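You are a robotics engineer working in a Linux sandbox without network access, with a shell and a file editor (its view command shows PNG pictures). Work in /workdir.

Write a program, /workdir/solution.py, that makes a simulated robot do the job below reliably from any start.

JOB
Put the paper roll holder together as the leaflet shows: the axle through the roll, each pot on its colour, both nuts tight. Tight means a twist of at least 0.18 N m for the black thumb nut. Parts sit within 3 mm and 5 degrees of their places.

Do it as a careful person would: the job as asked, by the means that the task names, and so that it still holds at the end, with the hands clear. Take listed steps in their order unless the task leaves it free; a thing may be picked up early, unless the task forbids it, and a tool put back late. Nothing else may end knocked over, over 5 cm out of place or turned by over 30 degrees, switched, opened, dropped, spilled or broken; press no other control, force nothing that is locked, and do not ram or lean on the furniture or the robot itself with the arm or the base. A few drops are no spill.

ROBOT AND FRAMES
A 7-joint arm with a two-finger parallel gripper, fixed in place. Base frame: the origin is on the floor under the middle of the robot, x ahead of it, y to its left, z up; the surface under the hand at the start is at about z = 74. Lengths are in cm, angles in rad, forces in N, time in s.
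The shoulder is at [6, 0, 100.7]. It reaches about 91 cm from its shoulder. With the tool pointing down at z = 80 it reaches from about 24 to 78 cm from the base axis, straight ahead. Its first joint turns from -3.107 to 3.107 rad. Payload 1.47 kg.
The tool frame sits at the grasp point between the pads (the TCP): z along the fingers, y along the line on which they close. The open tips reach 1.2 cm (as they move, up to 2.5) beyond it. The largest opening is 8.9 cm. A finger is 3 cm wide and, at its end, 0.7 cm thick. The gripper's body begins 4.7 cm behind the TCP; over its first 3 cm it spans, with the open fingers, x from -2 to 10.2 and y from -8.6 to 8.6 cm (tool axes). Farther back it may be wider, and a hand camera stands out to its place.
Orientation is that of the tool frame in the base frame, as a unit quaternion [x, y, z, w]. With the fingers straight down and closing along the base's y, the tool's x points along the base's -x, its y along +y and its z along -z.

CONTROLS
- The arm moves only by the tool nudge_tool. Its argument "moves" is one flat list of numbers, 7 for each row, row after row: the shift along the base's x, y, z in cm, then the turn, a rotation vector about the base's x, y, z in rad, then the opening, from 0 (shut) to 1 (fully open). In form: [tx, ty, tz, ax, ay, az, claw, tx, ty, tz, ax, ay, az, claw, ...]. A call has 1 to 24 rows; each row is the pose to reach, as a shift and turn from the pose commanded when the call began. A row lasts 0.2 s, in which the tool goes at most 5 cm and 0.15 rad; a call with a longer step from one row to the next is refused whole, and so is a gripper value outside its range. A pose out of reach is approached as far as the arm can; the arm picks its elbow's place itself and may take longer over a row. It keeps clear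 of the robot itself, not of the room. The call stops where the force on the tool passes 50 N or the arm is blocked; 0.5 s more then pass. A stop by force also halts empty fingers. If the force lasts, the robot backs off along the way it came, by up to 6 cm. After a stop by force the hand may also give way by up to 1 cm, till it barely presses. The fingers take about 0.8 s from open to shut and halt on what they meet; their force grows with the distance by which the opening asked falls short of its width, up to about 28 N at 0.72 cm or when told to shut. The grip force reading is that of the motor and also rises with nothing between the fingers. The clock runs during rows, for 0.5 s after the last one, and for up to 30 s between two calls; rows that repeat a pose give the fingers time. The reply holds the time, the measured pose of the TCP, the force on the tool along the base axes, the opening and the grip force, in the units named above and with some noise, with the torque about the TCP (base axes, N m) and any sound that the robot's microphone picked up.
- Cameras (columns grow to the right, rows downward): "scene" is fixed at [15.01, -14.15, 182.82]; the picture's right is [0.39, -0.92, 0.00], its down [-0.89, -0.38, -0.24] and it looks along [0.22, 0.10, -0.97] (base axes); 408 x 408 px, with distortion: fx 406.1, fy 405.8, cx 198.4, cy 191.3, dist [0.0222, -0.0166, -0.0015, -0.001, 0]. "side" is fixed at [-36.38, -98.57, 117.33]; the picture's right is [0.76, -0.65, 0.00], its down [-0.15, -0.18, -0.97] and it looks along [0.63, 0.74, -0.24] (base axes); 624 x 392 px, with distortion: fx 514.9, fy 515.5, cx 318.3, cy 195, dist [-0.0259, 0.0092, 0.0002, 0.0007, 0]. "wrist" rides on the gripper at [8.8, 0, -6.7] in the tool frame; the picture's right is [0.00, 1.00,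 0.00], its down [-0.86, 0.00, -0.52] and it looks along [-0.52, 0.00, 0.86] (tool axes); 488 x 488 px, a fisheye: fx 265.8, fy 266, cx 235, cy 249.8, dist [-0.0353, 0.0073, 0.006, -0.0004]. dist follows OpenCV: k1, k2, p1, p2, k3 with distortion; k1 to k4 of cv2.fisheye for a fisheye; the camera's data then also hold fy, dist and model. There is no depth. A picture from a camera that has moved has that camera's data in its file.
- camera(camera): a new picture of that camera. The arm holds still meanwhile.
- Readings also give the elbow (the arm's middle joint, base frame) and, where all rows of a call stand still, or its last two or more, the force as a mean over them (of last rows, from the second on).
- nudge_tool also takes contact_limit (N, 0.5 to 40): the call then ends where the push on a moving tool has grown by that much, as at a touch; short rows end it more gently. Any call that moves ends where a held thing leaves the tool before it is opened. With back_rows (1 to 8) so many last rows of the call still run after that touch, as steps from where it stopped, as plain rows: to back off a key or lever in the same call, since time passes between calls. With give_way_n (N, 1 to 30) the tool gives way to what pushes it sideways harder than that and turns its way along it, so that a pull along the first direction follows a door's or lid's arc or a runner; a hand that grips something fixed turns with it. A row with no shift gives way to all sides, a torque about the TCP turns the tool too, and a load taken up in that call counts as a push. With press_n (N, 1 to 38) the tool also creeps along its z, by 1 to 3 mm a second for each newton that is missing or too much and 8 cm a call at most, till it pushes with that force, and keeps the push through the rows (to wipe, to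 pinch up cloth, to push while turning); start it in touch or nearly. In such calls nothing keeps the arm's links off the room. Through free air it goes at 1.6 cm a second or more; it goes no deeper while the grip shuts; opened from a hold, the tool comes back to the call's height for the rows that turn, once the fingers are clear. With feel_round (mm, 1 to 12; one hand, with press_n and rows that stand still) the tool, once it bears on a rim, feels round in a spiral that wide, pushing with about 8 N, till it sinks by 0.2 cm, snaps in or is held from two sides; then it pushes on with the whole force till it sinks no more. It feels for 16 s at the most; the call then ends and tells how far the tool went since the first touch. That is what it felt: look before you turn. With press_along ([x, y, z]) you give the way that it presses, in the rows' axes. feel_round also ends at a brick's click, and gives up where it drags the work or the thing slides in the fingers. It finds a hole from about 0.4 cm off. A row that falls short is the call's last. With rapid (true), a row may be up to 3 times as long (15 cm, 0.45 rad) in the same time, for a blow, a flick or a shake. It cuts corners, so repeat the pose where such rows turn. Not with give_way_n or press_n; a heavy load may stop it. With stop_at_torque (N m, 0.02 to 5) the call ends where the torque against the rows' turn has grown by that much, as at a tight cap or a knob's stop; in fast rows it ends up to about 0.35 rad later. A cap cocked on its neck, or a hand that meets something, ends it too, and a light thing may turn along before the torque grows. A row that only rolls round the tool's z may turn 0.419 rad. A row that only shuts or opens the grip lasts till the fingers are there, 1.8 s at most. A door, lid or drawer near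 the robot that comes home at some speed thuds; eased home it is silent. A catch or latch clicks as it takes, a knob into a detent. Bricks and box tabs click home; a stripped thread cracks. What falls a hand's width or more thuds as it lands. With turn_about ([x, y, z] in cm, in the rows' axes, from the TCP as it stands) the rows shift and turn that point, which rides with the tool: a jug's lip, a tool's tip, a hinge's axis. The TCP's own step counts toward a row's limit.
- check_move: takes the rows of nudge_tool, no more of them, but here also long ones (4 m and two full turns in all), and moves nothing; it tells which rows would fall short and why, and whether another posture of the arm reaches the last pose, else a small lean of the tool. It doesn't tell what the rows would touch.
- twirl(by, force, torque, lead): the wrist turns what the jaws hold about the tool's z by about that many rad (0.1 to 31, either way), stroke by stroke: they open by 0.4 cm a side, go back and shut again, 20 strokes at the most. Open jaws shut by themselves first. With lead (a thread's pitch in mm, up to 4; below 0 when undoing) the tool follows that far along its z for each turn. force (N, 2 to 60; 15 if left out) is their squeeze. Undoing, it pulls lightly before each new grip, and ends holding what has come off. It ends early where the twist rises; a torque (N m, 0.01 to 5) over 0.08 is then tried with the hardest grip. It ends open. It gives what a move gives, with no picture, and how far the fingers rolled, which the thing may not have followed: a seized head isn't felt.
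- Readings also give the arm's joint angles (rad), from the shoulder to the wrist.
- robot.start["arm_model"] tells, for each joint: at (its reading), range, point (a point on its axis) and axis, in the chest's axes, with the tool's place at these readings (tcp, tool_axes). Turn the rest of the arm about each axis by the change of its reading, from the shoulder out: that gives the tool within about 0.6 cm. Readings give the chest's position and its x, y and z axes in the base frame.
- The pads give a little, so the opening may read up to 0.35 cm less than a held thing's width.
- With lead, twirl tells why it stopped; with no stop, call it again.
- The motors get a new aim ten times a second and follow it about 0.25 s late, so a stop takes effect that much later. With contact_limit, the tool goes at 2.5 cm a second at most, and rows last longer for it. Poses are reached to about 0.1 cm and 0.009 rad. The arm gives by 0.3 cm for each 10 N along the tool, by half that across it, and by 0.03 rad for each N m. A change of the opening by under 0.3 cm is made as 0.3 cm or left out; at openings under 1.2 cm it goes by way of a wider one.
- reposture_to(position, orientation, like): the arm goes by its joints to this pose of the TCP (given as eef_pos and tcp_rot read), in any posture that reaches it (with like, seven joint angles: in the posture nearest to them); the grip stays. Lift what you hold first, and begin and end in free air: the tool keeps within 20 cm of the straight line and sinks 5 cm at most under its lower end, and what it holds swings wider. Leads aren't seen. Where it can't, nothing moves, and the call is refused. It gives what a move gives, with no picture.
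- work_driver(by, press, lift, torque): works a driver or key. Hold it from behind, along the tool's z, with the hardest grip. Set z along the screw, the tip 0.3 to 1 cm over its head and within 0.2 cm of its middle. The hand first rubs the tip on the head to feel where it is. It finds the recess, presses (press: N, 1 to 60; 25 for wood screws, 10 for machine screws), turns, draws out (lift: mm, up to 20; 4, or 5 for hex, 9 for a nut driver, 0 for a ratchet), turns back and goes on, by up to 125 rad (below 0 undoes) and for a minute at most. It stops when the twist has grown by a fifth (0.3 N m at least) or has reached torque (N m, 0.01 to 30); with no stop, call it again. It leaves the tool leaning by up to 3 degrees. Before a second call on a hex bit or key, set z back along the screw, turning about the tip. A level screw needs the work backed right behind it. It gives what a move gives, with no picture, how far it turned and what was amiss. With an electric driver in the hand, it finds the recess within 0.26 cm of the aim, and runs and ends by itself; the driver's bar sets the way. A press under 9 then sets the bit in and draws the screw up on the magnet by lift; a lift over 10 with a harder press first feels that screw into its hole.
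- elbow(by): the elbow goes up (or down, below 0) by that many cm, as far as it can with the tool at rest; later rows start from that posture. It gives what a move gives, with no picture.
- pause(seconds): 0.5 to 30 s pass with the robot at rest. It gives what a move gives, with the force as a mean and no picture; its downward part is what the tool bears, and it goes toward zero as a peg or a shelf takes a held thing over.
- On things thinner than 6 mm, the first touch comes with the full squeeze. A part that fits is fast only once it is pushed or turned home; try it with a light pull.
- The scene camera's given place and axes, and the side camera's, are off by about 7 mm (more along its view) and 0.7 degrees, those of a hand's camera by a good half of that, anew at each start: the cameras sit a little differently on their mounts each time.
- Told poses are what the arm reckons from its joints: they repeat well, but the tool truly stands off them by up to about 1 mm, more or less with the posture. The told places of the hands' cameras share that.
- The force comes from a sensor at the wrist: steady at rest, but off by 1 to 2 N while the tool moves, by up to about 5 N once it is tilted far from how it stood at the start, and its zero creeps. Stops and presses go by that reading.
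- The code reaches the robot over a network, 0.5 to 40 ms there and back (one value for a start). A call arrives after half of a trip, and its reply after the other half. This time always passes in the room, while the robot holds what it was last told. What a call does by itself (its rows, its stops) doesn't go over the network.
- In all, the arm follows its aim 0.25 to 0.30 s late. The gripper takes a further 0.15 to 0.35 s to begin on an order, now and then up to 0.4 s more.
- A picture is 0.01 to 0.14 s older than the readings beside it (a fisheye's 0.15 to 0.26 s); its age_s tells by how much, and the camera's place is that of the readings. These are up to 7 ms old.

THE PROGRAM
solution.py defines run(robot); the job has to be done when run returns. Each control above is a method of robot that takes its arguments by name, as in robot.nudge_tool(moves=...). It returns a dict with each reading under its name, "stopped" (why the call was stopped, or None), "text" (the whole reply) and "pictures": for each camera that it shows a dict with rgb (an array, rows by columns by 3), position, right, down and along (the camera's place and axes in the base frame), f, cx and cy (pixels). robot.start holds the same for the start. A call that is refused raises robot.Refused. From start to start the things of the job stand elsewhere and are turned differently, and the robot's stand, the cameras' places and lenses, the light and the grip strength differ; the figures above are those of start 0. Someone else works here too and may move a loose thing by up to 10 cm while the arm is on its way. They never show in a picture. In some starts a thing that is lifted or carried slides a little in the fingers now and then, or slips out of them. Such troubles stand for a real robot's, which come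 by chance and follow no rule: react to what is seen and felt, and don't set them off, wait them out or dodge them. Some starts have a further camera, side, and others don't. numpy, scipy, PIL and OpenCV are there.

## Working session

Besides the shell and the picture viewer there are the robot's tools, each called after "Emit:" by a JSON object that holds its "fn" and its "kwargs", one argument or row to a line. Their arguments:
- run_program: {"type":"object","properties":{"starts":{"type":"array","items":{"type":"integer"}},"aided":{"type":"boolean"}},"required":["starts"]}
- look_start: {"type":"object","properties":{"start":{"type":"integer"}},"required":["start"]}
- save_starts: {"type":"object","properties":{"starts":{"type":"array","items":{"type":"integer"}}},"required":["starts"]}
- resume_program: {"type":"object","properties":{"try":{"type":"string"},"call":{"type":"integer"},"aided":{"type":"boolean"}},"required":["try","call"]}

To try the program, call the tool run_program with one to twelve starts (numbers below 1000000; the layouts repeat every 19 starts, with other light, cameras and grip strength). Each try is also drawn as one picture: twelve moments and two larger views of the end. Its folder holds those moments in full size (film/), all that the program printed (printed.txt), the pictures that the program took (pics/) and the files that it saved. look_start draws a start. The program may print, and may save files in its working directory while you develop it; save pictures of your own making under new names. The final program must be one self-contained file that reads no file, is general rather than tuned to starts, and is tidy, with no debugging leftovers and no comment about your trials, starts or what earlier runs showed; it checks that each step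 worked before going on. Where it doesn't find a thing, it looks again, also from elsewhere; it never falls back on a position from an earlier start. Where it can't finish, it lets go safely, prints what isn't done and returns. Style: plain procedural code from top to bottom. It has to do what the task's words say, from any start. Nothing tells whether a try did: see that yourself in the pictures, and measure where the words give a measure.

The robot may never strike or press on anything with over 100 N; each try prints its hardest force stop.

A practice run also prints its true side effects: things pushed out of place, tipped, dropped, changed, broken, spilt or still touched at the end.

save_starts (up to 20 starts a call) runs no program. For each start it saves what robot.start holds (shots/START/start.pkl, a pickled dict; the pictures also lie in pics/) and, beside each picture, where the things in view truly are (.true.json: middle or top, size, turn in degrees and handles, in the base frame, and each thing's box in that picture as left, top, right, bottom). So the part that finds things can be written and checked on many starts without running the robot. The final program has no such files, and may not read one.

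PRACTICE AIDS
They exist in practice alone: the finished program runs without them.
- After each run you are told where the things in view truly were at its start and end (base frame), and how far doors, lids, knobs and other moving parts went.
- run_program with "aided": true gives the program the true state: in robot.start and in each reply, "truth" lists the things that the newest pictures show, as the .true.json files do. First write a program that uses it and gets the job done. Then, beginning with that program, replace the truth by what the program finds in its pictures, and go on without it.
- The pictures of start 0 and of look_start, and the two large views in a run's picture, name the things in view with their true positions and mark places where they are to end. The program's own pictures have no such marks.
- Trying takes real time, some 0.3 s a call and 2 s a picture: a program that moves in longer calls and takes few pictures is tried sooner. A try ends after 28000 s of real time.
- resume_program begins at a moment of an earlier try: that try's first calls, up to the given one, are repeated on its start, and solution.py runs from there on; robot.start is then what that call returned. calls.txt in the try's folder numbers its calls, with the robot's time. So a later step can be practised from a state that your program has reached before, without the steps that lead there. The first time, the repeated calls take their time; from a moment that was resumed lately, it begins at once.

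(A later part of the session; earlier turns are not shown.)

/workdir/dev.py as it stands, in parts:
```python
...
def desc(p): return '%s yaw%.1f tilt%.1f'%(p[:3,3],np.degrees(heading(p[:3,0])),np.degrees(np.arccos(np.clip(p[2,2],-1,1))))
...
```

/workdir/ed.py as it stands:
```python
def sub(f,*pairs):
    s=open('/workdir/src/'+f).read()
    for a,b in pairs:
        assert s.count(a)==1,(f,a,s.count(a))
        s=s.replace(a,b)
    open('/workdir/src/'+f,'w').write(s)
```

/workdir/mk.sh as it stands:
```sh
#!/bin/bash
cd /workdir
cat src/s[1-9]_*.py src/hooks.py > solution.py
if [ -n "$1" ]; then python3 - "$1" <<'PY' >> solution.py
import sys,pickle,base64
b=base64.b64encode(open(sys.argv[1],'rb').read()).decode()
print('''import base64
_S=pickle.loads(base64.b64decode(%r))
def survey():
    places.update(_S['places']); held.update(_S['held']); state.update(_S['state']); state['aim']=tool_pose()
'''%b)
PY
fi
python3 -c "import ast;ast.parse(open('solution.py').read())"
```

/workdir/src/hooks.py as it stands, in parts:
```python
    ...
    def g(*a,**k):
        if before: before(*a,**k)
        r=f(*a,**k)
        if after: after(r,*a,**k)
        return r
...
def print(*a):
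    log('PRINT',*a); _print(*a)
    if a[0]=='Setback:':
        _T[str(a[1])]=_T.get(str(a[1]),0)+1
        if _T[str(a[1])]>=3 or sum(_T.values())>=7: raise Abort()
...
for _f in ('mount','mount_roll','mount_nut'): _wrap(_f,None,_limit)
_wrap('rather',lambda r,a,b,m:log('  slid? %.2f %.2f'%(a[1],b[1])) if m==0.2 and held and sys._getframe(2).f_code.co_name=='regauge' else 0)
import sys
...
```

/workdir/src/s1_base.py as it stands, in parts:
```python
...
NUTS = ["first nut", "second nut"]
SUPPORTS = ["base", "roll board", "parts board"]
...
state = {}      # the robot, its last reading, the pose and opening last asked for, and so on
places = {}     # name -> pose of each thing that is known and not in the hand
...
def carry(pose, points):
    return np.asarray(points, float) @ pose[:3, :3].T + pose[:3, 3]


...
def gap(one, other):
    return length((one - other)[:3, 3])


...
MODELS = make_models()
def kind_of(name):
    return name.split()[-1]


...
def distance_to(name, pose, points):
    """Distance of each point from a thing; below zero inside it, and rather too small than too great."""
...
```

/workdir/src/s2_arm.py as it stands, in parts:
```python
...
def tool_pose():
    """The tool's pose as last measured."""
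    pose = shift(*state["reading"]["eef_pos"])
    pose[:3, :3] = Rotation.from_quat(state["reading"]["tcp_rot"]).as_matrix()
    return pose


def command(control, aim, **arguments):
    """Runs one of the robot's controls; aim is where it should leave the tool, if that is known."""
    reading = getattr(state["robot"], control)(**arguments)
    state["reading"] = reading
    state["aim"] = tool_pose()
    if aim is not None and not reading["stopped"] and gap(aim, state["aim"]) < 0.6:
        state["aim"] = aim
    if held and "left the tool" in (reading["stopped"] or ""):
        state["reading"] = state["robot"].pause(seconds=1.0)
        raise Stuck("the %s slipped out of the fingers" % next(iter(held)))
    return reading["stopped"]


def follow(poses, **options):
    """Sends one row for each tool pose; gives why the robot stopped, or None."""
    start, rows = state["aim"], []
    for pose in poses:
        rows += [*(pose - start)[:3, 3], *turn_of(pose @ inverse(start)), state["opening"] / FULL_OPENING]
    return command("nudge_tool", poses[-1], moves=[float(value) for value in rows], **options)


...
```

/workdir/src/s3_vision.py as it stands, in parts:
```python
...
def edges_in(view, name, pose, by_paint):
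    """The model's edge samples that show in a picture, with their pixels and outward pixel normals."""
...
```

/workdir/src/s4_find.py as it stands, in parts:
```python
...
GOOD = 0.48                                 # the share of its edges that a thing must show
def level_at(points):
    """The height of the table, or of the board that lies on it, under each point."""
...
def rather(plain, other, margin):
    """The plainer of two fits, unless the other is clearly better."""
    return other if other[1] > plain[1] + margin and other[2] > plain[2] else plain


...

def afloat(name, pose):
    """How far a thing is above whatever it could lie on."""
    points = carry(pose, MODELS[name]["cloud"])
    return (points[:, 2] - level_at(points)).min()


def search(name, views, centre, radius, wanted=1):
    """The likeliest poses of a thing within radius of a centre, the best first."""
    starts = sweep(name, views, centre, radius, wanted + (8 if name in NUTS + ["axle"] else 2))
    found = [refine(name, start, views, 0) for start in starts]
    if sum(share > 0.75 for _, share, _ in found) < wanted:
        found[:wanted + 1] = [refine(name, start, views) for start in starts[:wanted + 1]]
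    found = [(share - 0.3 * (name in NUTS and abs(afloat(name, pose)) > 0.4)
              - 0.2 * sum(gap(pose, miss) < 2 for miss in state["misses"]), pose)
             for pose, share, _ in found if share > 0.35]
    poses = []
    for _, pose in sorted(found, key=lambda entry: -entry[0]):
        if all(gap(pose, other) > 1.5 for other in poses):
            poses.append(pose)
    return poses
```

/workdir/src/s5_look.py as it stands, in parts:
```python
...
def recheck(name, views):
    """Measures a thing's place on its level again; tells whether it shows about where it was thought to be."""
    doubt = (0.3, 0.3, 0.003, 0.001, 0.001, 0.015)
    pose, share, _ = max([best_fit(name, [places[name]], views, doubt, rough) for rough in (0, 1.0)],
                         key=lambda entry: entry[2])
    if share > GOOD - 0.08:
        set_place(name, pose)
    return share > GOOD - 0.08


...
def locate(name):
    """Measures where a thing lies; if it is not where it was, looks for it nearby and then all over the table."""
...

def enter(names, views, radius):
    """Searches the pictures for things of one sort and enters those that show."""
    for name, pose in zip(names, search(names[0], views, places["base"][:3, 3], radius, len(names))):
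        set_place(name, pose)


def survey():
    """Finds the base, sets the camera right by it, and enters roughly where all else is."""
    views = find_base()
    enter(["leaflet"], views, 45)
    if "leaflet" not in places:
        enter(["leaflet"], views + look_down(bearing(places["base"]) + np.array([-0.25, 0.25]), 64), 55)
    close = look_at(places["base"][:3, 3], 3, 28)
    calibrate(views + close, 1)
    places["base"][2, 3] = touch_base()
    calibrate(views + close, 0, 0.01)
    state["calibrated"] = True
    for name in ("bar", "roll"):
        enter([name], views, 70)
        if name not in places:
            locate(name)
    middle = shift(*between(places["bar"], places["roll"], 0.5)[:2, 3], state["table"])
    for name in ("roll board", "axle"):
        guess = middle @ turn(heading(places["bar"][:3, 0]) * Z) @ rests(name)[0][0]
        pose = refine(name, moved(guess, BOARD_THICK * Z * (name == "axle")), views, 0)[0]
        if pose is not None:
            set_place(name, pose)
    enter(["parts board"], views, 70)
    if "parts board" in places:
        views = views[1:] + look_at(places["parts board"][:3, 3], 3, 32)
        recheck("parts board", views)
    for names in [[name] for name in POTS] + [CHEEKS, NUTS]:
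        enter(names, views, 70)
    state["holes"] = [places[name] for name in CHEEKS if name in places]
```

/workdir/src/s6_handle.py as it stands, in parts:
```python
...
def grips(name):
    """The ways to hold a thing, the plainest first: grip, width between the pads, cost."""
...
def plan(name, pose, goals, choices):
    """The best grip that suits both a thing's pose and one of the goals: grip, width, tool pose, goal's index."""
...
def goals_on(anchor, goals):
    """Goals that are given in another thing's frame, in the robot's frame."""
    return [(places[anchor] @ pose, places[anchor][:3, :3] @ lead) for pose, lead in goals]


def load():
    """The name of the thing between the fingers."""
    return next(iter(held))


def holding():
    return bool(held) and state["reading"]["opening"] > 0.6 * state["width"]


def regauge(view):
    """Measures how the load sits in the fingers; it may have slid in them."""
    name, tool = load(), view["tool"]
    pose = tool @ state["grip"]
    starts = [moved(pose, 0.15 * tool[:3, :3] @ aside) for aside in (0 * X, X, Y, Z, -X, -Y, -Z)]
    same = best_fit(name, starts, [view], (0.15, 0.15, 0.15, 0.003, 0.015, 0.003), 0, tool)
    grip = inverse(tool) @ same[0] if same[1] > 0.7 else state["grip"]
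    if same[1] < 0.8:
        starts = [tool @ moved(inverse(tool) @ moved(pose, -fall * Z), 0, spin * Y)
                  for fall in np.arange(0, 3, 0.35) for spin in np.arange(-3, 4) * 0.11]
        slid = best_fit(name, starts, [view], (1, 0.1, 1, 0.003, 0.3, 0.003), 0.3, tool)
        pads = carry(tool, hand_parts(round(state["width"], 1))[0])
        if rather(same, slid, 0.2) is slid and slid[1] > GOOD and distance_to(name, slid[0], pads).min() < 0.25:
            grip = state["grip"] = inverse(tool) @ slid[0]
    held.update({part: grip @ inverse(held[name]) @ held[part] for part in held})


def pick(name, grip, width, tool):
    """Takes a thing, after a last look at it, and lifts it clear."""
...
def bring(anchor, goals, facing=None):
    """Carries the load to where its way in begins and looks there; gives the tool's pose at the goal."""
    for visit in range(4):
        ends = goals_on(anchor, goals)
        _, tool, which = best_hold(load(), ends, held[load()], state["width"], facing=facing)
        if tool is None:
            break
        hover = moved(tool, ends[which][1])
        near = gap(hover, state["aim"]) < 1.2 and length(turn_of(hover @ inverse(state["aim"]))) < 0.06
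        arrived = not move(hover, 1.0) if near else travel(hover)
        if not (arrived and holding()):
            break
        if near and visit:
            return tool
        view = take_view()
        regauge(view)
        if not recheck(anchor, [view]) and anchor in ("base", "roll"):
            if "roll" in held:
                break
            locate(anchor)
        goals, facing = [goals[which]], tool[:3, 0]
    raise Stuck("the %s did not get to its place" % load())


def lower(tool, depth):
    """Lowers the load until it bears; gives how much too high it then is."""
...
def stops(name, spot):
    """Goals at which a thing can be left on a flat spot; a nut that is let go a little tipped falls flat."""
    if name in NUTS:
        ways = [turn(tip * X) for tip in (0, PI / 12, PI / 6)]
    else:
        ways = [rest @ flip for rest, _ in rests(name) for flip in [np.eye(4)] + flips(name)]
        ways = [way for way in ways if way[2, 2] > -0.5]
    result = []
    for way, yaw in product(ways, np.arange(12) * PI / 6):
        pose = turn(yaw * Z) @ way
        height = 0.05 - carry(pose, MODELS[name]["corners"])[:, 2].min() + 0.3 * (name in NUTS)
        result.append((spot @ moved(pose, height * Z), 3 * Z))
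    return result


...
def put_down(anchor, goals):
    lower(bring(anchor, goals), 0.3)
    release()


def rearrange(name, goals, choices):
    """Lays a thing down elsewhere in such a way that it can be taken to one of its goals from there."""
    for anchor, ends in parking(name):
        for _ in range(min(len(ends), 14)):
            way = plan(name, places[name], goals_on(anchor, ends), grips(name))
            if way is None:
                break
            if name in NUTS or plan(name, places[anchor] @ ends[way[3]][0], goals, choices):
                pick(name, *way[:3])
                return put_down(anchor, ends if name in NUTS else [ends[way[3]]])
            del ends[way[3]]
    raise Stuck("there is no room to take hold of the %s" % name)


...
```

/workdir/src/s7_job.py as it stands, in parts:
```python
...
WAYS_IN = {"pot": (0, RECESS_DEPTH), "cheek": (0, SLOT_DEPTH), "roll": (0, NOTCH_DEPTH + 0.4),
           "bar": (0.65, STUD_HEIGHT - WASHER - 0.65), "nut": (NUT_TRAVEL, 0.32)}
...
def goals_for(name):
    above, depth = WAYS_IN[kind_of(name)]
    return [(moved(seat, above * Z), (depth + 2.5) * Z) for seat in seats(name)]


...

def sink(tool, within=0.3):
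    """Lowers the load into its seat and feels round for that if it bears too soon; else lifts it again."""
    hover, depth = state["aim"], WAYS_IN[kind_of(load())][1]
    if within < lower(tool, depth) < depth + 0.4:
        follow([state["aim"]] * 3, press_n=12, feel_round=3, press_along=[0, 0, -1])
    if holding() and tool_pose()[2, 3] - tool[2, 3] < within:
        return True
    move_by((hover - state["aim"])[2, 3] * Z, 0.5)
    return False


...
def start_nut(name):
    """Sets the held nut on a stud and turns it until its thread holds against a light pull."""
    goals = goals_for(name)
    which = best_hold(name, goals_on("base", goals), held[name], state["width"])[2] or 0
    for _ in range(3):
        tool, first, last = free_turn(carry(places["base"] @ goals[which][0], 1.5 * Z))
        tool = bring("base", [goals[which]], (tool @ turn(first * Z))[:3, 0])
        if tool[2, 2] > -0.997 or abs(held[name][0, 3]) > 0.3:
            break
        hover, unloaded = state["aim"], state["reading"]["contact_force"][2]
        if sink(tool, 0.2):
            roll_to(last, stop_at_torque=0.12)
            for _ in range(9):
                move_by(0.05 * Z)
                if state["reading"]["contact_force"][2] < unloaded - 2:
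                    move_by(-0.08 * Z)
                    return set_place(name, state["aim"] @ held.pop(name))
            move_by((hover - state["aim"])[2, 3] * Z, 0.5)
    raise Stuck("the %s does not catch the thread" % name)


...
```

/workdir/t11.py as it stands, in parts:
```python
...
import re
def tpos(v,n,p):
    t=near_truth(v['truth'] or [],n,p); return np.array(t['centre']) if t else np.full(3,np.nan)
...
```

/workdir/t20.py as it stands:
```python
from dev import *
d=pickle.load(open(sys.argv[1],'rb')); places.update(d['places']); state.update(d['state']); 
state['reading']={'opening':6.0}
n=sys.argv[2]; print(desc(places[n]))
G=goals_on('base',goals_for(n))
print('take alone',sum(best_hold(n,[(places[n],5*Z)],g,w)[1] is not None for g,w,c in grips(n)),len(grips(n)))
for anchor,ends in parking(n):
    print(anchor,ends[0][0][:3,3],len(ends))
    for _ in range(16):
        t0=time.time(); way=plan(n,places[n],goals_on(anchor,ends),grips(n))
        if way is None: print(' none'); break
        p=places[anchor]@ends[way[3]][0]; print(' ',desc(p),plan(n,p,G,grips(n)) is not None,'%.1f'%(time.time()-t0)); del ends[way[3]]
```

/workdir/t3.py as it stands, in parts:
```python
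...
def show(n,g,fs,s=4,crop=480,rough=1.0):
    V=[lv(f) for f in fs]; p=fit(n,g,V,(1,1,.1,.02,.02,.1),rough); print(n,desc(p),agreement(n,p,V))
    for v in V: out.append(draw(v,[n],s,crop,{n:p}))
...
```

```bash
cd /workdir; python3 - <<'E'
from ed import sub
sub('s4_find.py',('''wanted + (8 if name in NUTS + ["axle"] else 2))''','''wanted + {"nut": 14, "axle": 8}.get(kind_of(name), 2))'''),
('''def afloat(name, pose):
    """How far a thing is above whatever it could lie on."""
    points = carry(pose, MODELS[name]["cloud"])
    return (points[:, 2] - level_at(points)).min()
''','''def oddness(name, pose):
    """How much it speaks against a nut at a pose that it floats, lies far from the boards or was missed there."""
    points = carry(pose, MODELS[name]["cloud"])
    away = min(distance_to(other, places[other], points).min() for other in SUPPORTS if other in places)
    return (0.3 * (abs((points[:, 2] - level_at(points)).min()) > 0.4) + 0.02 * max(0.0, away - 8)
            + 0.2 * sum(gap(pose, miss) < 2 for miss in state["misses"]))
'''),('''    found = [(share - 0.3 * (name in NUTS and abs(afloat(name, pose)) > 0.4)
              - 0.2 * sum(gap(pose, miss) < 2 for miss in state["misses"]), pose)
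             for pose, share, _ in found if share > 0.35]
''','''    found = [(share - (oddness(name, pose) if name in NUTS else 0), pose) for pose, share, _ in found if share > 0.35]
'''))
sub('s5_look.py',('''def enter(names, views, radius):
    """Searches the pictures for things of one sort and enters those that show."""
    for name, pose in zip(names, search(names[0], views, places["base"][:3, 3], radius, len(names))):
''','''def enter(names, views, radius, near="base"):
    """Searches the pictures for things of one sort and enters those that show."""
    for name, pose in zip(names, search(names[0], views, places[near][:3, 3], radius, len(names))):
'''),('''        enter(names, views, 70)
    state["holes"]''','''        enter(names, views, *((38, "parts board") if "parts board" in places else (70, "base")))
    state["holes"]'''))
sub('s6_handle.py',('''        if not recheck(anchor, [view]) and anchor in ("base", "roll"):
            if "roll" in held:
                break
            locate(anchor)
''','''        shown = len(edges_in(view, anchor, places[anchor], False)[0]) > 40
        if shown and not recheck(anchor, [view]) and anchor in ("base", "roll") and not visit:
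            if "roll" in held:
                break
            locate(anchor)
'''))
sub('s7_job.py',('''def sink(tool, within=0.3):
    """Lowers the load into its seat and feels round for that if it bears too soon; else lifts it again."""
    hover, depth = state["aim"], WAYS_IN[kind_of(load())][1]
    if within < lower(tool, depth) < depth + 0.4:
        follow([state["aim"]] * 3, press_n=12, feel_round=3, press_along=[0, 0, -1])
    if holding() and tool_pose()[2, 3] - tool[2, 3] < within:
        return True
''','''def sink(tool):
    """Lowers the load into its seat and feels round for that if it bears too soon; else lifts it again."""
    hover, depth = state["aim"], WAYS_IN[kind_of(load())][1]
    first = lower(tool, depth)
    if min(0.3, 0.5 * depth) < first < depth + 1.2:
        follow([state["aim"]] * 3, press_n=12, feel_round=3, press_along=[0, 0, -1])
    last = tool_pose()[2, 3] - tool[2, 3]
    if holding() and (last < min(0.6 * depth, 1.0) or first - last > 0.75 * depth):
        return True
'''),('if sink(tool, 0.2):','if sink(tool):'))
E
ls runs/017_start2/state03*; sed -i 's/^n=sys.argv\[2\]/n=sys.argv[2]; state["eye"]=d["state"]["eye"]/' t20.py; OMP_NUM_THREADS=1 python3 t20.py runs/017_start2/state0329.pkl 'second cheek'
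```

```text
runs/017_start2/state0305.pkl
runs/017_start2/state0313.pkl
runs/017_start2/state0329.pkl
runs/017_start2/state0349.pkl
runs/017_start2/state0360.pkl
[53.94 19.99 76.68] yaw-45.3 tilt90.0
take alone 30 338
parts board [ 3.   -7.    4.35] 120
  [63.42 17.76 76.73] yaw34.8 tilt90.0 False 0.3
  [63.42 17.76 76.73] yaw34.8 tilt90.0 False 0.3
  [63.42 17.76 76.73] yaw34.8 tilt90.0 False 0.3
  [63.42 17.76 76.73] yaw34.8 tilt90.0 False 0.3
  [63.42 17.76 76.73] yaw34.8 tilt90.0 False 0.3
  [63.42 17.76 76.73] yaw34.8 tilt90.0 False 0.3
  [63.42 17.76 76.73] yaw34.8 tilt90.0 False 0.3
  [63.42 17.76 76.73] yaw34.8 tilt90.0 False 0.3
  [63.42 17.76 76.73] yaw34.8 tilt90.0 False 0.6
  [63.42 17.76 76.73] yaw34.8 tilt90.0 False 0.6
  [63.42 17.76 76.73] yaw34.8 tilt90.0 False 1.0
  [63.42 17.76 76.73] yaw34.8 tilt90.0 False 1.1
  [63.42 17.76 76.73] yaw34.8 tilt90.0 False 1.0
  [63.42 17.76 76.73] yaw34.8 tilt90.0 False 0.9
  [63.42 17.76 76.73] yaw34.8 tilt90.0 False 0.9
  [63.42 17.76 76.73] yaw34.8 tilt90.0 False 0.9
parts board [ 9.   -7.    4.35] 120
  [67.72 21.94 76.74] yaw34.8 tilt90.0 False 0.3
  [67.72 21.94 76.74] yaw34.8 tilt90.0 False 0.3
  [67.72 21.94 76.74] yaw34.8 tilt90.0 False 0.3
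  [67.72 21.94 76.74] yaw34.8 tilt90.0 False 0.3
  [67.72 21.94 76.74] yaw34.8 tilt90.0 False 0.3
  [67.72 21.94 76.74] yaw34.8 tilt90.0 False 0.3
  [67.72 21.94 76.74] yaw34.8 tilt90.0 False 0.2
  [67.72 21.94 76.74] yaw34.8 tilt90.0 False 0.3
  [67.72 21.94 76.74] yaw34.8 tilt90.0 False 0.3
  [67.72 21.94 76.74] yaw34.8 tilt90.0 False 0.3
  [67.72 21.94 76.74] yaw34.8 tilt90.0 False 0.9
  [67.72 21.94 76.74] yaw34.8 tilt90.0 False 0.9
  [67.72 21.94 76.74] yaw34.8 tilt90.0 False 0.7
  [67.72 21.94 76.74] yaw34.8 tilt90.0 False 0.5
  [67.72 21.94 76.74] yaw34.8 tilt90.0 False 0.5
  [67.72 21.94 76.74] yaw34.8 tilt90.0 False 0.5
```

```bash
cd /workdir; python3 - <<'E'
from ed import sub
sub('s6_handle.py',('''        for _ in range(min(len(ends), 14)):
            way = plan(name, places[name], goals_on(anchor, ends), grips(name))
            if way is None:
                break
            if name in NUTS or plan(name, places[anchor] @ ends[way[3]][0], goals, choices):
                pick(name, *way[:3])
                return put_down(anchor, ends if name in NUTS else [ends[way[3]]])
            del ends[way[3]]
''','''        ends = [end for end in ends if name in NUTS or plan(name, places[anchor] @ end[0], goals, choices)]
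        way = plan(name, places[name], goals_on(anchor, ends), grips(name)) if ends else None
        if way is not None:
            pick(name, *way[:3])
            return put_down(anchor, ends if name in NUTS else [ends[way[3]]])
'''),('''        ways = [way for way in ways if way[2, 2] > -0.5]
''','''        ways = {tuple(way[2, :3].round()): way for way in ways if way[2, 2] > -0.5}.values()
'''))
E
cat > t20.py <<'E'
from dev import *
import dev
d=pickle.load(open(sys.argv[1],'rb')); places.update(d['places']); state.update(d['state']); 
state['reading']={'opening':6.0}
n=sys.argv[2]; print(desc(places[n]),places[n][2,:3])
G=goals_on('base',goals_for(n))
dev.pick=lambda n,g,w,t:print('pick',w,g[:3,3],desc(t)); dev.put_down=lambda a,e:print('put',a,desc(places[a]@e[0][0]),(places[a]@e[0][0])[2,:3])
t0=time.time(); rearrange(n,G,grips(n)); print(time.time()-t0)
E
OMP_NUM_THREADS=1 python3 t20.py runs/017_start2/state0329.pkl 'second cheek'; sed -i 's/^def tpos/import dev\ndef tpos/' t11.py; OMP_NUM_THREADS=1 python3 t11.py r cheek 017_start2 016_start40 016_start38 017_start6 017_start18 017_start17 017_start10
```

```text
[53.94 19.99 76.68] yaw-45.3 tilt90.0 [-1.  0.  0.]
pick 5.6 [-1.13 -0.    2.95] [55.44 18.05 78.67] yaw-52.1 tilt150.0
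put parts board [63.42 17.75 80.23] yaw14.3 tilt0.0 [0. 0. 1.]
16.630074501037598
017_start2 45 held second cheek [ 0.06 -0.02 -0.12] same 0.87 [-0.07 -0.03 -0.21] 
017_start2 46 held second cheek [-0.01  0.13 -0.86] same 0.72 [ 0.1   0.09 -0.83] slid 0.99 [-0.07  0.06 -0.22] SLID
017_start2 47 held second cheek [ 0.03  0.1  -0.54] same 0.80 [-0.02  0.03 -0.35] slid 0.99 [-0.08  0.03 -0.13] 
017_start2 48 held second cheek [ 0.03  0.09 -0.53] same 0.82 [ 0.03  0.04 -0.44] 
017_start2 54 held first cheek  [ 0.02 -0.03 -0.12] same 0.91 [-0.13 -0.04 -0.19] 
017_start2 55 held first cheek  [-0.02  0.22 -0.16] same 0.97 [-0.09  0.11 -0.19] 
016_start40 43 held second cheek [0.09 0.05 0.07] same 0.90 [-0.06  0.17 -0.04] 
016_start40 44 held second cheek [-0.01  0.06  0.06] same 0.98 [-0.24  0.19  0.01] 
016_start40 45 held second cheek [0.54 0.04 1.46] same 0.49 [0.47 0.23 1.46] slid 0.63 [0.24 0.2  1.71] 
016_start40 49 held second cheek [0.04 0.03 0.01] same 0.99 [-0.13  0.15 -0.03] 
016_start40 50 held second cheek [0.01 0.06 0.06] same 1.00 [-0.17  0.19  0.03] 
016_start40 54 held second cheek [ 0.11  0.07 -0.14] same 1.00 [-0.08  0.18 -0.02] 
016_start40 61 held first cheek  [0.16 0.02 0.05] same 0.97 [-0.05  0.14  0.02] 
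016_start40 62 held first cheek  [ 0.11 -0.01  0.06] same 1.00 [-0.11  0.07 -0.01] 
016_start40 66 held first cheek  [-0.26 -0.01 -0.07] same 0.66 [-0.01  0.11 -0.02] slid 0.80 [0.33 0.03 0.61] 
016_start40 67 held first cheek  [ 0.03 -0.09  1.25] same 0.84 [-0.04  0.03  1.33] 
016_start40 71 held first cheek  [-0.09 -0.06 -0.12] same 0.93 [-0.13  0.06 -0.16] 
016_start40 72 held first cheek  [-0.09 -0.06 -0.06] same 0.93 [-0.15  0.05 -0.03] 
016_start38 66 held second cheek [-0.11  0.01  0.18] same 0.91 [-0.14  0.01  0.07] 
016_start38 67 held second cheek [-0.47  0.04  0.98] same 0.60 [-0.4   0.03  0.8 ] slid 0.96 [-0.15  0.01  0.15] SLID
016_start38 73 held first cheek  [-0.03  0.    0.24] same 0.97 [-0.1  -0.01  0.14] 
016_start38 74 held first cheek  [-0.7   0.09  1.3 ] same 0.55 [-0.78  0.12  1.25] slid 0.98 [-0.08  0.05  0.1 ] SLID
016_start38 75 held first cheek  [0.04 0.08 0.09] same 0.93 [ 0.02  0.06 -0.02] 
017_start6 62 held second cheek [-0.07  0.02 -0.03] same 0.94 [ 0.04  0.01 -0.12] 
017_start6 63 held second cheek [-0.08  0.05 -0.09] same 0.92 [ 0.05  0.01 -0.1 ] 
017_start6 69 held first cheek  [-0.06 -0.01 -0.02] same 1.00 [-0.05 -0.02 -0.08] 
017_start6 70 held first cheek  [ 0.01 -0.02 -0.02] same 0.91 [-0.02 -0.01 -0.03] 
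017_start18 61 held first cheek  [-0.14  0.03 -0.03] same 0.90 [-0.09  0.07  0.  ] 
017_start18 62 held first cheek  [-0.21 -0.05 -0.  ] same 0.98 [-0.08  0.03 -0.01] 
017_start18 68 held second cheek [-0.12 -0.02  0.01] same 1.00 [ 0.01  0.01 -0.02] 
017_start18 69 held second cheek [-0.09 -0.   -0.11] same 1.00 [ 0.05  0.04 -0.07] 
017_start17 52 held first cheek  [-0.   -0.09  0.02] same 0.96 [-0.11 -0.11 -0.07] 
017_start17 53 held first cheek  [-0.04  0.04 -0.04] same 0.94 [-0.1  -0.08 -0.07] 
017_start17 59 held second cheek [-0.15  0.05 -1.9 ] same 0.65 [-0.15  0.06 -1.9 ] slid 0.99 [-0.12  0.05  0.03] SLID
017_start17 60 held second cheek [-0.1  -0.14  0.03] same 0.98 [-0.11 -0.13  0.01] 
017_start10 43 held second cheek [-0.15 -0.13 -0.03] same 0.94 [-0.08 -0.13 -0.09] 
017_start10 44 held second cheek [-0.08  0.04 -0.01] same 0.96 [ 0.04  0.04 -0.05] 
017_start10 50 held first cheek  [-0.1  -0.09  0.06] same 0.93 [ 0.05 -0.09 -0.04] 
017_start10 51 held first cheek  [-0.29  0.03 -0.13] same 1.00 [-0.18  0.01 -0.09] 
```

```bash
cd /workdir; python3 - <<'E'
from ed import sub
sub('s6_handle.py',('''    if same[1] < 0.8:
''','''    if same[1] < 0.88:
'''),('''        if rather(same, slid, 0.2) is slid and slid[1] > GOOD and distance_to(name, slid[0], pads).min() < 0.25:
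''','''        clear = slid[1] > GOOD and rather(same, slid, 0.1 if slid[1] > 0.9 else 0.2) is slid
        if clear and distance_to(name, slid[0], pads).min() < 0.25:
'''))
sub('hooks.py',("if m==0.2 and held and","if held and"))
E
(OMP_NUM_THREADS=1 python3 t11.py r nut,bar,axle,roll 017_start14 017_start17 017_start10 > o1.txt & OMP_NUM_THREADS=1 python3 t11.py r nut,bar,axle,roll,pot 017_start6 017_start18  > o2.txt; wait); cat o1.txt o2.txt | cut -c5-
```

```text
start14 59 held axle         [0.1  0.02 0.06] same 0.97 [ 0.02 -0.04  0.1 ] 
start14 60 held axle         [0.09 0.05 0.05] same 0.98 [ 0.05 -0.02  0.19] 
start14 67 held roll         [ 0.   -0.03 -0.11] same 1.00 [-0.08 -0.07 -0.13] 
start14 68 held roll         [ 0.03  0.13 -0.46] same 0.75 [-0.08  0.08 -0.47] slid 0.99 [-0.04 -0.03 -0.12] SLID
start14 75 held bar          [-0.03  0.03 -0.1 ] same 0.97 [-0.09 -0.01 -0.  ] 
start14 76 held bar          [0.04 0.14 0.04] same 0.93 [ 0.03 -0.03  0.13] 
start14 85 held first nut    [ 0.11  0.   -0.18] same 0.52 [-0.04 -0.03 -0.19] slid 0.51 [-0.22 -0.04 -0.01] 
start14 86 held first nut    [-0.07 -0.02  0.05] same 0.96 [-0.08 -0.05 -0.06] 
start14 90 held first nut    [ 0.06 -0.04 -0.04] same 1.00 [-0.   -0.08 -0.1 ] 
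start14 91 held first nut    [-0.03  0.03  0.05] same 1.00 [-0.02 -0.04 -0.06] 
start14 97 held second nut   [ 0.11  0.02 -0.17] same 0.89 [-0.03 -0.01 -0.14] 
start14 98 held second nut   [ 0.05  0.1  -0.08] same 0.98 [-0.01  0.   -0.15] 
start14 104 held second nut   [ 0.04 -0.08 -0.08] same 1.00 [-0.05 -0.11 -0.13] 
start14 105 held second nut   [-0.06  0.04  0.08] same 0.99 [-0.   -0.05 -0.03] 
start17 68 held axle         [-0.06 -0.14  0.01] same 0.94 [-0.12 -0.19  0.12] 
start17 69 held axle         [-0.02 -0.06  0.06] same 0.98 [-0.07 -0.07  0.01] 
start17 76 held roll         [ 0.02 -0.12 -0.01] same 1.00 [-0.15 -0.13 -0.02] 
start17 77 held roll         [ 0.1   0.08 -0.01] same 1.00 [-0.03 -0.02 -0.05] 
start17 84 held bar          [-0.02 -0.05  0.07] same 0.95 [-0.07 -0.07  0.18] 
start17 85 held bar          [0.11 0.04 0.09] same 0.91 [ 0.05 -0.02  0.12] 
start17 91 held second nut   [ 0.01 -0.06 -0.01] same 1.00 [-0.05 -0.08 -0.01] 
start17 92 held second nut   [-0.02  0.05  0.1 ] same 1.00 [-0.12  0.01  0.05] 
start17 96 held second nut   [ 0.05 -0.13 -0.04] same 1.00 [-0.05 -0.16 -0.07] 
start17 97 held second nut   [-0.01  0.17  0.06] same 1.00 [-0.01  0.13 -0.07] 
start17 103 held first nut    [ 0.06 -0.09  0.09] same 1.00 [-0.04 -0.09 -0.04] 
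start17 104 held first nut    [-0.09  0.18  0.12] same 1.00 [-0.09  0.1  -0.04] 
start17 110 held first nut    [ 0.06 -0.07  0.08] same 0.99 [-0.03 -0.09 -0.02] 
start17 111 held first nut    [-0.08  0.17  0.15] same 1.00 [-0.02  0.09  0.  ] 
start10 59 held axle         [-0.16 -0.03 -0.03] same 0.96 [-0.17 -0.02 -0.13] 
start10 60 held axle         [-0.16 -0.01 -0.32] same 0.98 [-0.16 -0.01 -0.1 ] 
start10 63 held axle         [-0.22 -0.11 -0.14] same 0.99 [-0.22 -0.11 -0.11] 
start10 66 held axle         [-0.22 -0.07 -0.01] same 0.98 [-0.06 -0.06 -0.02] 
start10 69 held axle         [-0.19 -0.06 -0.17] same 0.99 [-0.2  -0.08 -0.17] 
start10 72 held axle         [-0.19 -0.05 -0.13] same 0.97 [-0.19 -0.05 -0.15] 
start10 118 held bar          [-0.18 -0.09 -0.08] same 1.00 [-0.03 -0.07 -0.05] 
start10 119 held bar          [-0.16 -0.14 -1.24] same 0.50 [-0.02 -0.16 -1.19] slid 1.00 [ 0.03 -0.13  0.09] SLID
start10 120 held bar          [-0.04 -0.13  0.05] same 1.00 [ 0.08 -0.15 -0.02] 
start10 131 held first nut    [-0.1  -0.15  0.02] same 0.99 [ 0.07 -0.15 -0.1 ] 
start10 132 held first nut    [-0.28  0.07  0.07] same 0.99 [ 0.01  0.06 -0.06] 
start10 133 held first nut    [-0.11  0.09  0.16] same 0.98 [0.06 0.05 0.02] 
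start6 17 held yellow pot   [ 0.1   0.01 -0.18] same 0.95 [ 0.01 -0.01 -0.06] 
start6 18 held yellow pot   [ 0.07  0.07 -0.11] same 0.97 [ 0.06  0.02 -0.04] 
start6 24 held yellow pot   [-0.07  0.01 -0.  ] same 1.00 [ 0.08 -0.01 -0.04] 
start6 25 held yellow pot   [-0.18  0.02 -0.04] same 0.61 [ 0.   -0.05 -0.09] slid 0.60 [-0.   -0.04 -0.09] 
start6 26 held yellow pot   [-0.09  0.01 -0.01] same 0.55 [-0.01 -0.07 -0.04] slid 0.55 [ 0.06 -0.02 -0.11] 
start6 34 held blue pot     [-0.03 -0.03 -0.17] same 0.91 [ 0.   -0.04 -0.15] 
start6 35 held blue pot     [-0.1   0.06 -0.1 ] same 0.88 [-0.01  0.   -0.11] slid 0.93 [-0.37  0.02  0.42] 
start6 41 held blue pot     [-0.12  0.02 -0.01] same 0.97 [0.04 0.04 0.  ] 
start6 42 held blue pot     [-0.14  0.01 -0.02] same 0.87 [ 0.05 -0.03 -0.03] slid 0.87 [ 0.05 -0.03 -0.02] 
start6 48 held red pot      [-0.08 -0.03 -0.03] same 1.00 [ 0.03 -0.04 -0.11] 
start6 49 held red pot      [ 0.02  0.05 -0.01] same 1.00 [ 0.13 -0.07 -0.08] 
start6 55 held green pot    [-0.12 -0.03 -0.02] same 0.98 [ 0.01 -0.06 -0.08] 
start6 56 held green pot    [-0.06  0.01 -0.14] same 0.97 [ 0.06 -0.06 -0.16] 
start6 78 held axle         [-0.09  0.05 -0.12] same 0.97 [ 0.06  0.02 -0.08] 
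start6 79 held axle         [-0.06  0.05 -0.03] same 0.99 [0.08 0.02 0.05] 
start6 86 held roll         [-0.11  0.02  0.02] same 0.96 [ 0.06  0.   -0.08] 
start6 87 held roll         [-0.05  0.02 -0.02] same 0.98 [ 0.09 -0.03 -0.09] 
start6 94 held bar          [-0.08 -0.02 -0.08] same 0.94 [ 0.07 -0.03 -0.02] 
start6 95 held bar          [-0.03 -0.04  0.07] same 0.90 [ 0.08 -0.08  0.04] 
start6 104 held second nut   [-0.04 -0.08 -0.03] same 1.00 [ 0.03 -0.12 -0.11] 
start6 105 held second nut   [-0.16  0.09  0.  ] same 0.98 [ 0.1   0.02 -0.12] 
start6 111 held first nut    [-0.   -0.02 -0.04] same 0.90 [ 0.03 -0.04 -0.13] 
start6 112 held first nut    [-0.19  0.06  0.1 ] same 1.00 [ 0.03  0.01 -0.04] 
start18 17 held yellow pot   [-0.01  0.01 -0.06] same 0.99 [ 0.07  0.05 -0.02] 
start18 18 held yellow pot   [-0.06  0.04 -0.12] same 0.98 [ 0.    0.05 -0.03] 
start18 24 held yellow pot   [-0.06  0.05 -0.18] same 1.00 [ 0.03  0.08 -0.06] 
start18 25 held yellow pot   [-0.15 -0.06  0.01] same 0.57 [-0.03  0.01 -0.07] slid 0.57 [-0.02  0.01 -0.07] 
start18 33 held red pot      [-0.01  0.01 -0.19] same 1.00 [ 0.05  0.08 -0.13] 
start18 34 held red pot      [-0.11  0.04 -0.06] same 0.99 [ 0.01  0.04 -0.02] 
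start18 40 held red pot      [-0.2   0.02 -0.11] same 0.99 [-0.03  0.06 -0.03] 
start18 41 held red pot      [-0.08 -0.    0.04] same 0.96 [0.03 0.06 0.02] 
start18 47 held blue pot     [-0.13  0.07 -0.03] same 0.99 [ 0.02  0.12 -0.06] 
start18 48 held blue pot     [-0.06  0.09 -0.06] same 0.97 [ 0.09  0.1  -0.06] 
start18 54 held green pot    [-0.11  0.01 -0.05] same 1.00 [ 0.02  0.04 -0.12] 
start18 55 held green pot    [-0.14  0.07 -0.12] same 0.96 [ 0.02  0.1  -0.1 ] 
start18 77 held axle         [ 0.02 -0.01 -0.03] same 0.99 [ 0.05  0.03 -0.04] 
start18 78 held axle         [ 0.02 -0.04 -0.05] same 1.00 [0.05 0.04 0.  ] 
start18 85 held roll         [-0.06  0.05  0.01] same 0.80 [ 0.01  0.05 -0.04] slid 0.89 [ 0.01  0.1  -0.22] 
start18 86 held roll         [-0.09 -0.   -0.26] same 0.87 [ 0.05  0.04 -0.19] slid 0.87 [ 0.05  0.05 -0.15] 
start18 93 held bar          [-0.16  0.02 -0.  ] same 0.95 [0.02 0.07 0.01] 
start18 94 held bar          [-0.1   0.03  0.04] same 0.95 [0.06 0.1  0.13] 
start18 100 held first nut    [-0.02  0.02 -0.04] same 1.00 [ 0.05  0.05 -0.1 ] 
start18 101 held first nut    [-0.27 -0.02  0.15] same 0.99 [-0.    0.03  0.01] 
start18 102 held first nut    [-0.17 -0.01  0.13] same 1.00 [ 0.01 -0.03 -0.01] 
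start18 108 held second nut   [-0.11  0.04  0.02] same 1.00 [-0.04  0.07 -0.05] 
start18 109 held second nut   [-0.32 -0.01  0.13] same 0.99 [-0.05  0.01 -0.01] 
```

```bash
cd /workdir; python3 - <<'E'
from ed import sub
sub('s6_handle.py',('''        shown = len(edges_in(view, anchor, places[anchor], False)[0]) > 40
        if shown and not recheck''','''        if not recheck'''))
sub('s5_look.py',('''    """Measures a thing's place on its level again; tells whether it shows about where it was thought to be."""
''','''    """Measures a thing's place on its level again; false if it should show in the pictures and does not."""
    if sum(len(edges_in(view, name, places[name], False)[0]) for view in views) < 30:
        return True
'''))
E
./mk.sh; grep -h twirl runs/017_start{6,18,14}/log.txt | cut -c1-600 | head -8; sed -n '/screw_down first nut/,/STEP/p' runs/017_start18/log.txt | cut -c1-150 | tail -22
```

```text
   . 622 twirl {'by': 1.2, 'lead': 1.0, 'torque': 0.27} t1026 [53.33  8.6  80.22] F[ 0.4 -0.3  0.5] M[0.04 0.06 0.  ] w4.16 j0.28 the twist at the wrist rose to the torque asked for || ingers rolled: 0.175 | strokes: 2 | stopped: the twist at the wrist rose to the torque asked for
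   . 705 twirl {'by': 1.2, 'lead': 1.0, 'torque': 0.27} t1187 [ 49.9  -16.49  80.35] F[ 0.3 -0.3  0.6] M[0.04 0.03 0.01] w4.23 j0.26 the twist at the wrist rose to the torque asked for || ingers rolled: 0.209 | strokes: 2 | stopped: the twist at the wrist rose to the torque asked for
   . 621 twirl {'by': 1.2, 'lead': 1.0, 'torque': 0.27} t1074 [27.58 25.02 80.28] F[ 0.2 -0.7 -0.4] M[0.09 0.02 0.03] w4.16 j1.24  || ingers rolled: 1.204 | strokes: 3
   . 624 twirl {'by': 1.2, 'lead': 1.0, 'torque': 0.22} t1088 [27.63 25.03 80.32] F[ 0.2 -0.3 -0.3] M[0.01 0.03 0.03] w4.21 j0.03 the twist at the wrist rose to the torque asked for || ingers rolled: 0.017 | strokes: 2 | stopped: the twist at the wrist rose to the torque asked for
   . 706 twirl {'by': 1.2, 'lead': 1.0, 'torque': 0.27} t1243 [45.39 42.75 80.34] F[ 0.2 -0.6 -0.2] M[0.07 0.02 0.04] w4.16 j0.37 the twist at the wrist rose to the torque asked for || ingers rolled: 0.175 | strokes: 2 | stopped: the twist at the wrist rose to the torque asked for
   . 544 twirl {'by': 1.2, 'lead': 1.0, 'torque': 0.27} t968 [34.61 11.55 80.2 ] F[0.8 0.3 0.5] M[-0.04  0.13  0.01] w4.17 j0.24 the twist at the wrist rose to the torque asked for || ingers rolled: 0.175 | strokes: 2 | stopped: the twist at the wrist rose to the torque asked for
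   . 667 twirl {'by': 1.2, 'lead': 1.0, 'torque': 0.27} t1192 [ 34.19 -13.54  80.26] F[ 1.  -0.3  0.8] M[ 0.06  0.14 -0.01] w4.17 j0.26 the twist at the wrist rose to the torque asked for || ingers rolled: 0.017 | strokes: 2 | stopped: the twist at the wrist rose to the torque asked for
   . 606 nudge_tool  t1029 [27.56 25.01 80.48] F[ 0.3 -0.4 -0.1] M[0.04 0.03 0.03] w3.75 j-2.58 
   . 607 nudge_tool  t1030 [27.55 25.02 80.5 ] F[0.1 0.1 0.4] M[0.01 0.04 0.02] w2.81 j-2.58 
   . 608 nudge_tool {'stop_at_torque': 0.12} t1035 [27.56 24.96 80.38] F[ 1.1  0.9 -0.3] M[ 0.03 -0.02  0.01] w2.81 j2.59 
   . 609 nudge_tool  t1036 [27.58 24.97 80.5 ] F[ 0.6 -0.3 -0.1] M[0.02 0.1  0.03] w3.80 j2.59 
   . 610 nudge_tool {'contact_limit': 3} t1037 [27.56 24.96 80.38] F[ 0.2 -0.2 -0.2] M[-0.01  0.02  0.03] w3.80 j2.59 
   . 611 nudge_tool  t1041 [27.58 24.98 80.42] F[ 0.4 -0.5 -0.6] M[0.04 0.05 0.04] w3.80 j-2.59 
   . 612 nudge_tool  t1042 [27.57 25.01 80.43] F[ 0.1  0.1 -0.1] M[0.   0.06 0.04] w2.76 j-2.58 
   . 613 nudge_tool {'stop_at_torque': 0.12} t1045 [27.57 24.99 80.34] F[-0.5  0.3 -0.1] M[0.01 0.06 0.01] w2.76 j2.57 
   . 614 nudge_tool  t1047 [27.57 25.   80.34] F[ 0.3 -0.4  0.1] M[0.03 0.04 0.04] w3.75 j2.57 
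   . 615 nudge_tool {'contact_limit': 3} t1048 [27.57 24.99 80.34] F[ 0.2 -0.4 -0.2] M[0.02 0.03 0.04] w3.75 j2.57 
   . 616 nudge_tool  t1051 [27.58 24.98 80.24] F[ 0.3 -0.4 -0.1] M[0.03 0.05 0.02] w3.75 j-2.59 
   . 617 nudge_tool  t1052 [27.58 25.   80.32] F[ 0.3 -0.8 -0.1] M[0.09 0.08 0.02] w2.76 j-2.58 
   . 618 nudge_tool {'stop_at_torque': 0.12} t1053 [27.61 25.   80.31] F[ 1.5 -1.3 -0.4] M[ 0.14  0.07 -0.02] w2.76 j-2.00 stopped in row 4: the torqu
   . 619 nudge_tool  t1055 [27.6  25.02 80.32] F[ 0.2 -0.5 -0.2] M[0.04 0.04 0.04] w3.75 j-2.00 
   . 620 nudge_tool  t1056 [27.57 25.02 80.3 ] F[ 0.6 -0.8 -0.2] M[0.08 0.09 0.04] w3.75 j-0.07 
   . 621 twirl {'by': 1.2, 'lead': 1.0, 'torque': 0.27} t1074 [27.58 25.02 80.28] F[ 0.2 -0.7 -0.4] M[0.09 0.02 0.03] w4.16 j1.24  || ingers rolled: 1
   . 622 nudge_tool  t1075 [27.58 25.03 80.28] F[ 0.3 -0.5 -0.3] M[0.07 0.03 0.03] w3.75 j1.24 
   . 623 nudge_tool  t1077 [27.6  25.02 80.31] F[ 0.2 -0.3 -0.5] M[0.03 0.02 0.05] w3.75 j0.02 
   . 624 twirl {'by': 1.2, 'lead': 1.0, 'torque': 0.22} t1088 [27.63 25.03 80.32] F[ 0.2 -0.3 -0.3] M[0.01 0.03 0.03] w4.21 j0.03 the twist at the wri
   . 625 nudge_tool  t1090 [27.63 25.03 80.32] F[ 0.2 -0.2 -0.3] M[0.   0.02 0.03] w3.80 j0.03 
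   . 626 nudge_tool  t1091 [27.59 25.02 86.39] F[ 0.2 -0.3 -0.7] M[0.02 0.02 0.04] w3.80 j-0.01 
[626 t1091 c361] ==== STEP first nut
```

```bash
cd /workdir; ls; wc -l src/*.py hooks.py solution.py; cat mk.sh; ls runs | tail -20
```

```text
col.py
col2.py
dev.py
e1.py
e2.py
e3.py
e4.py
ed.py
explib.py
geo.py
kin.py
lay.py
m1.py
m2.py
m3.py
m4.py
meas.py
mk.sh
mont.py
o1.txt
o2.txt
pics
runs
shots
solution.py
src
src_016
start0
t1.py
t10.py
t11.py
t12.py
t13.py
t14.py
t15.py
t16.py
t17.py
t18.py
t19.py
t2.py
t20.py
t21.py
t22.py
t23.py
t24.py
t25.py
t26.py
t3.py
t4.py
t5.py
t6.py
t7.py
t8.py
t9.py
v
    34 src/c1.py
    77 src/hooks.py
     8 src/m2.py
    31 src/m3.py
    19 src/m4.py
    12 src/m5.py
    56 src/mech.py
    51 src/mlib.py
   338 src/s1_base.py
   184 src/s2_arm.py
   279 src/s3_vision.py
   228 src/s4_find.py
   187 src/s5_look.py
   265 src/s6_handle.py
   324 src/s7_job.py
  1882 solution.py
  3975 total
#!/bin/bash
cd /workdir
cat src/s[1-9]_*.py src/hooks.py > solution.py
if [ -n "$1" ]; then python3 - "$1" <<'PY' >> solution.py
import sys,pickle,base64
b=base64.b64encode(open(sys.argv[1],'rb').read()).decode()
print('''import base64
_S=pickle.loads(base64.b64decode(%r))
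def survey():
    places.update(_S['places']); held.update(_S['held']); state.update(_S['state']); state['aim']=tool_pose()
'''%b)
PY
fi
python3 -c "import ast;ast.parse(open('solution.py').read())"
013_start37
015_start22
015_start28
015_start29
016_start38
016_start39
016_start40
016_start41
016_start43
016_start46
016_start47
016_start50
017_start10
017_start14
017_start17
017_start18
017_start2
017_start6
017_start66
017_start7wc: hooks.py: No such file or directory
```

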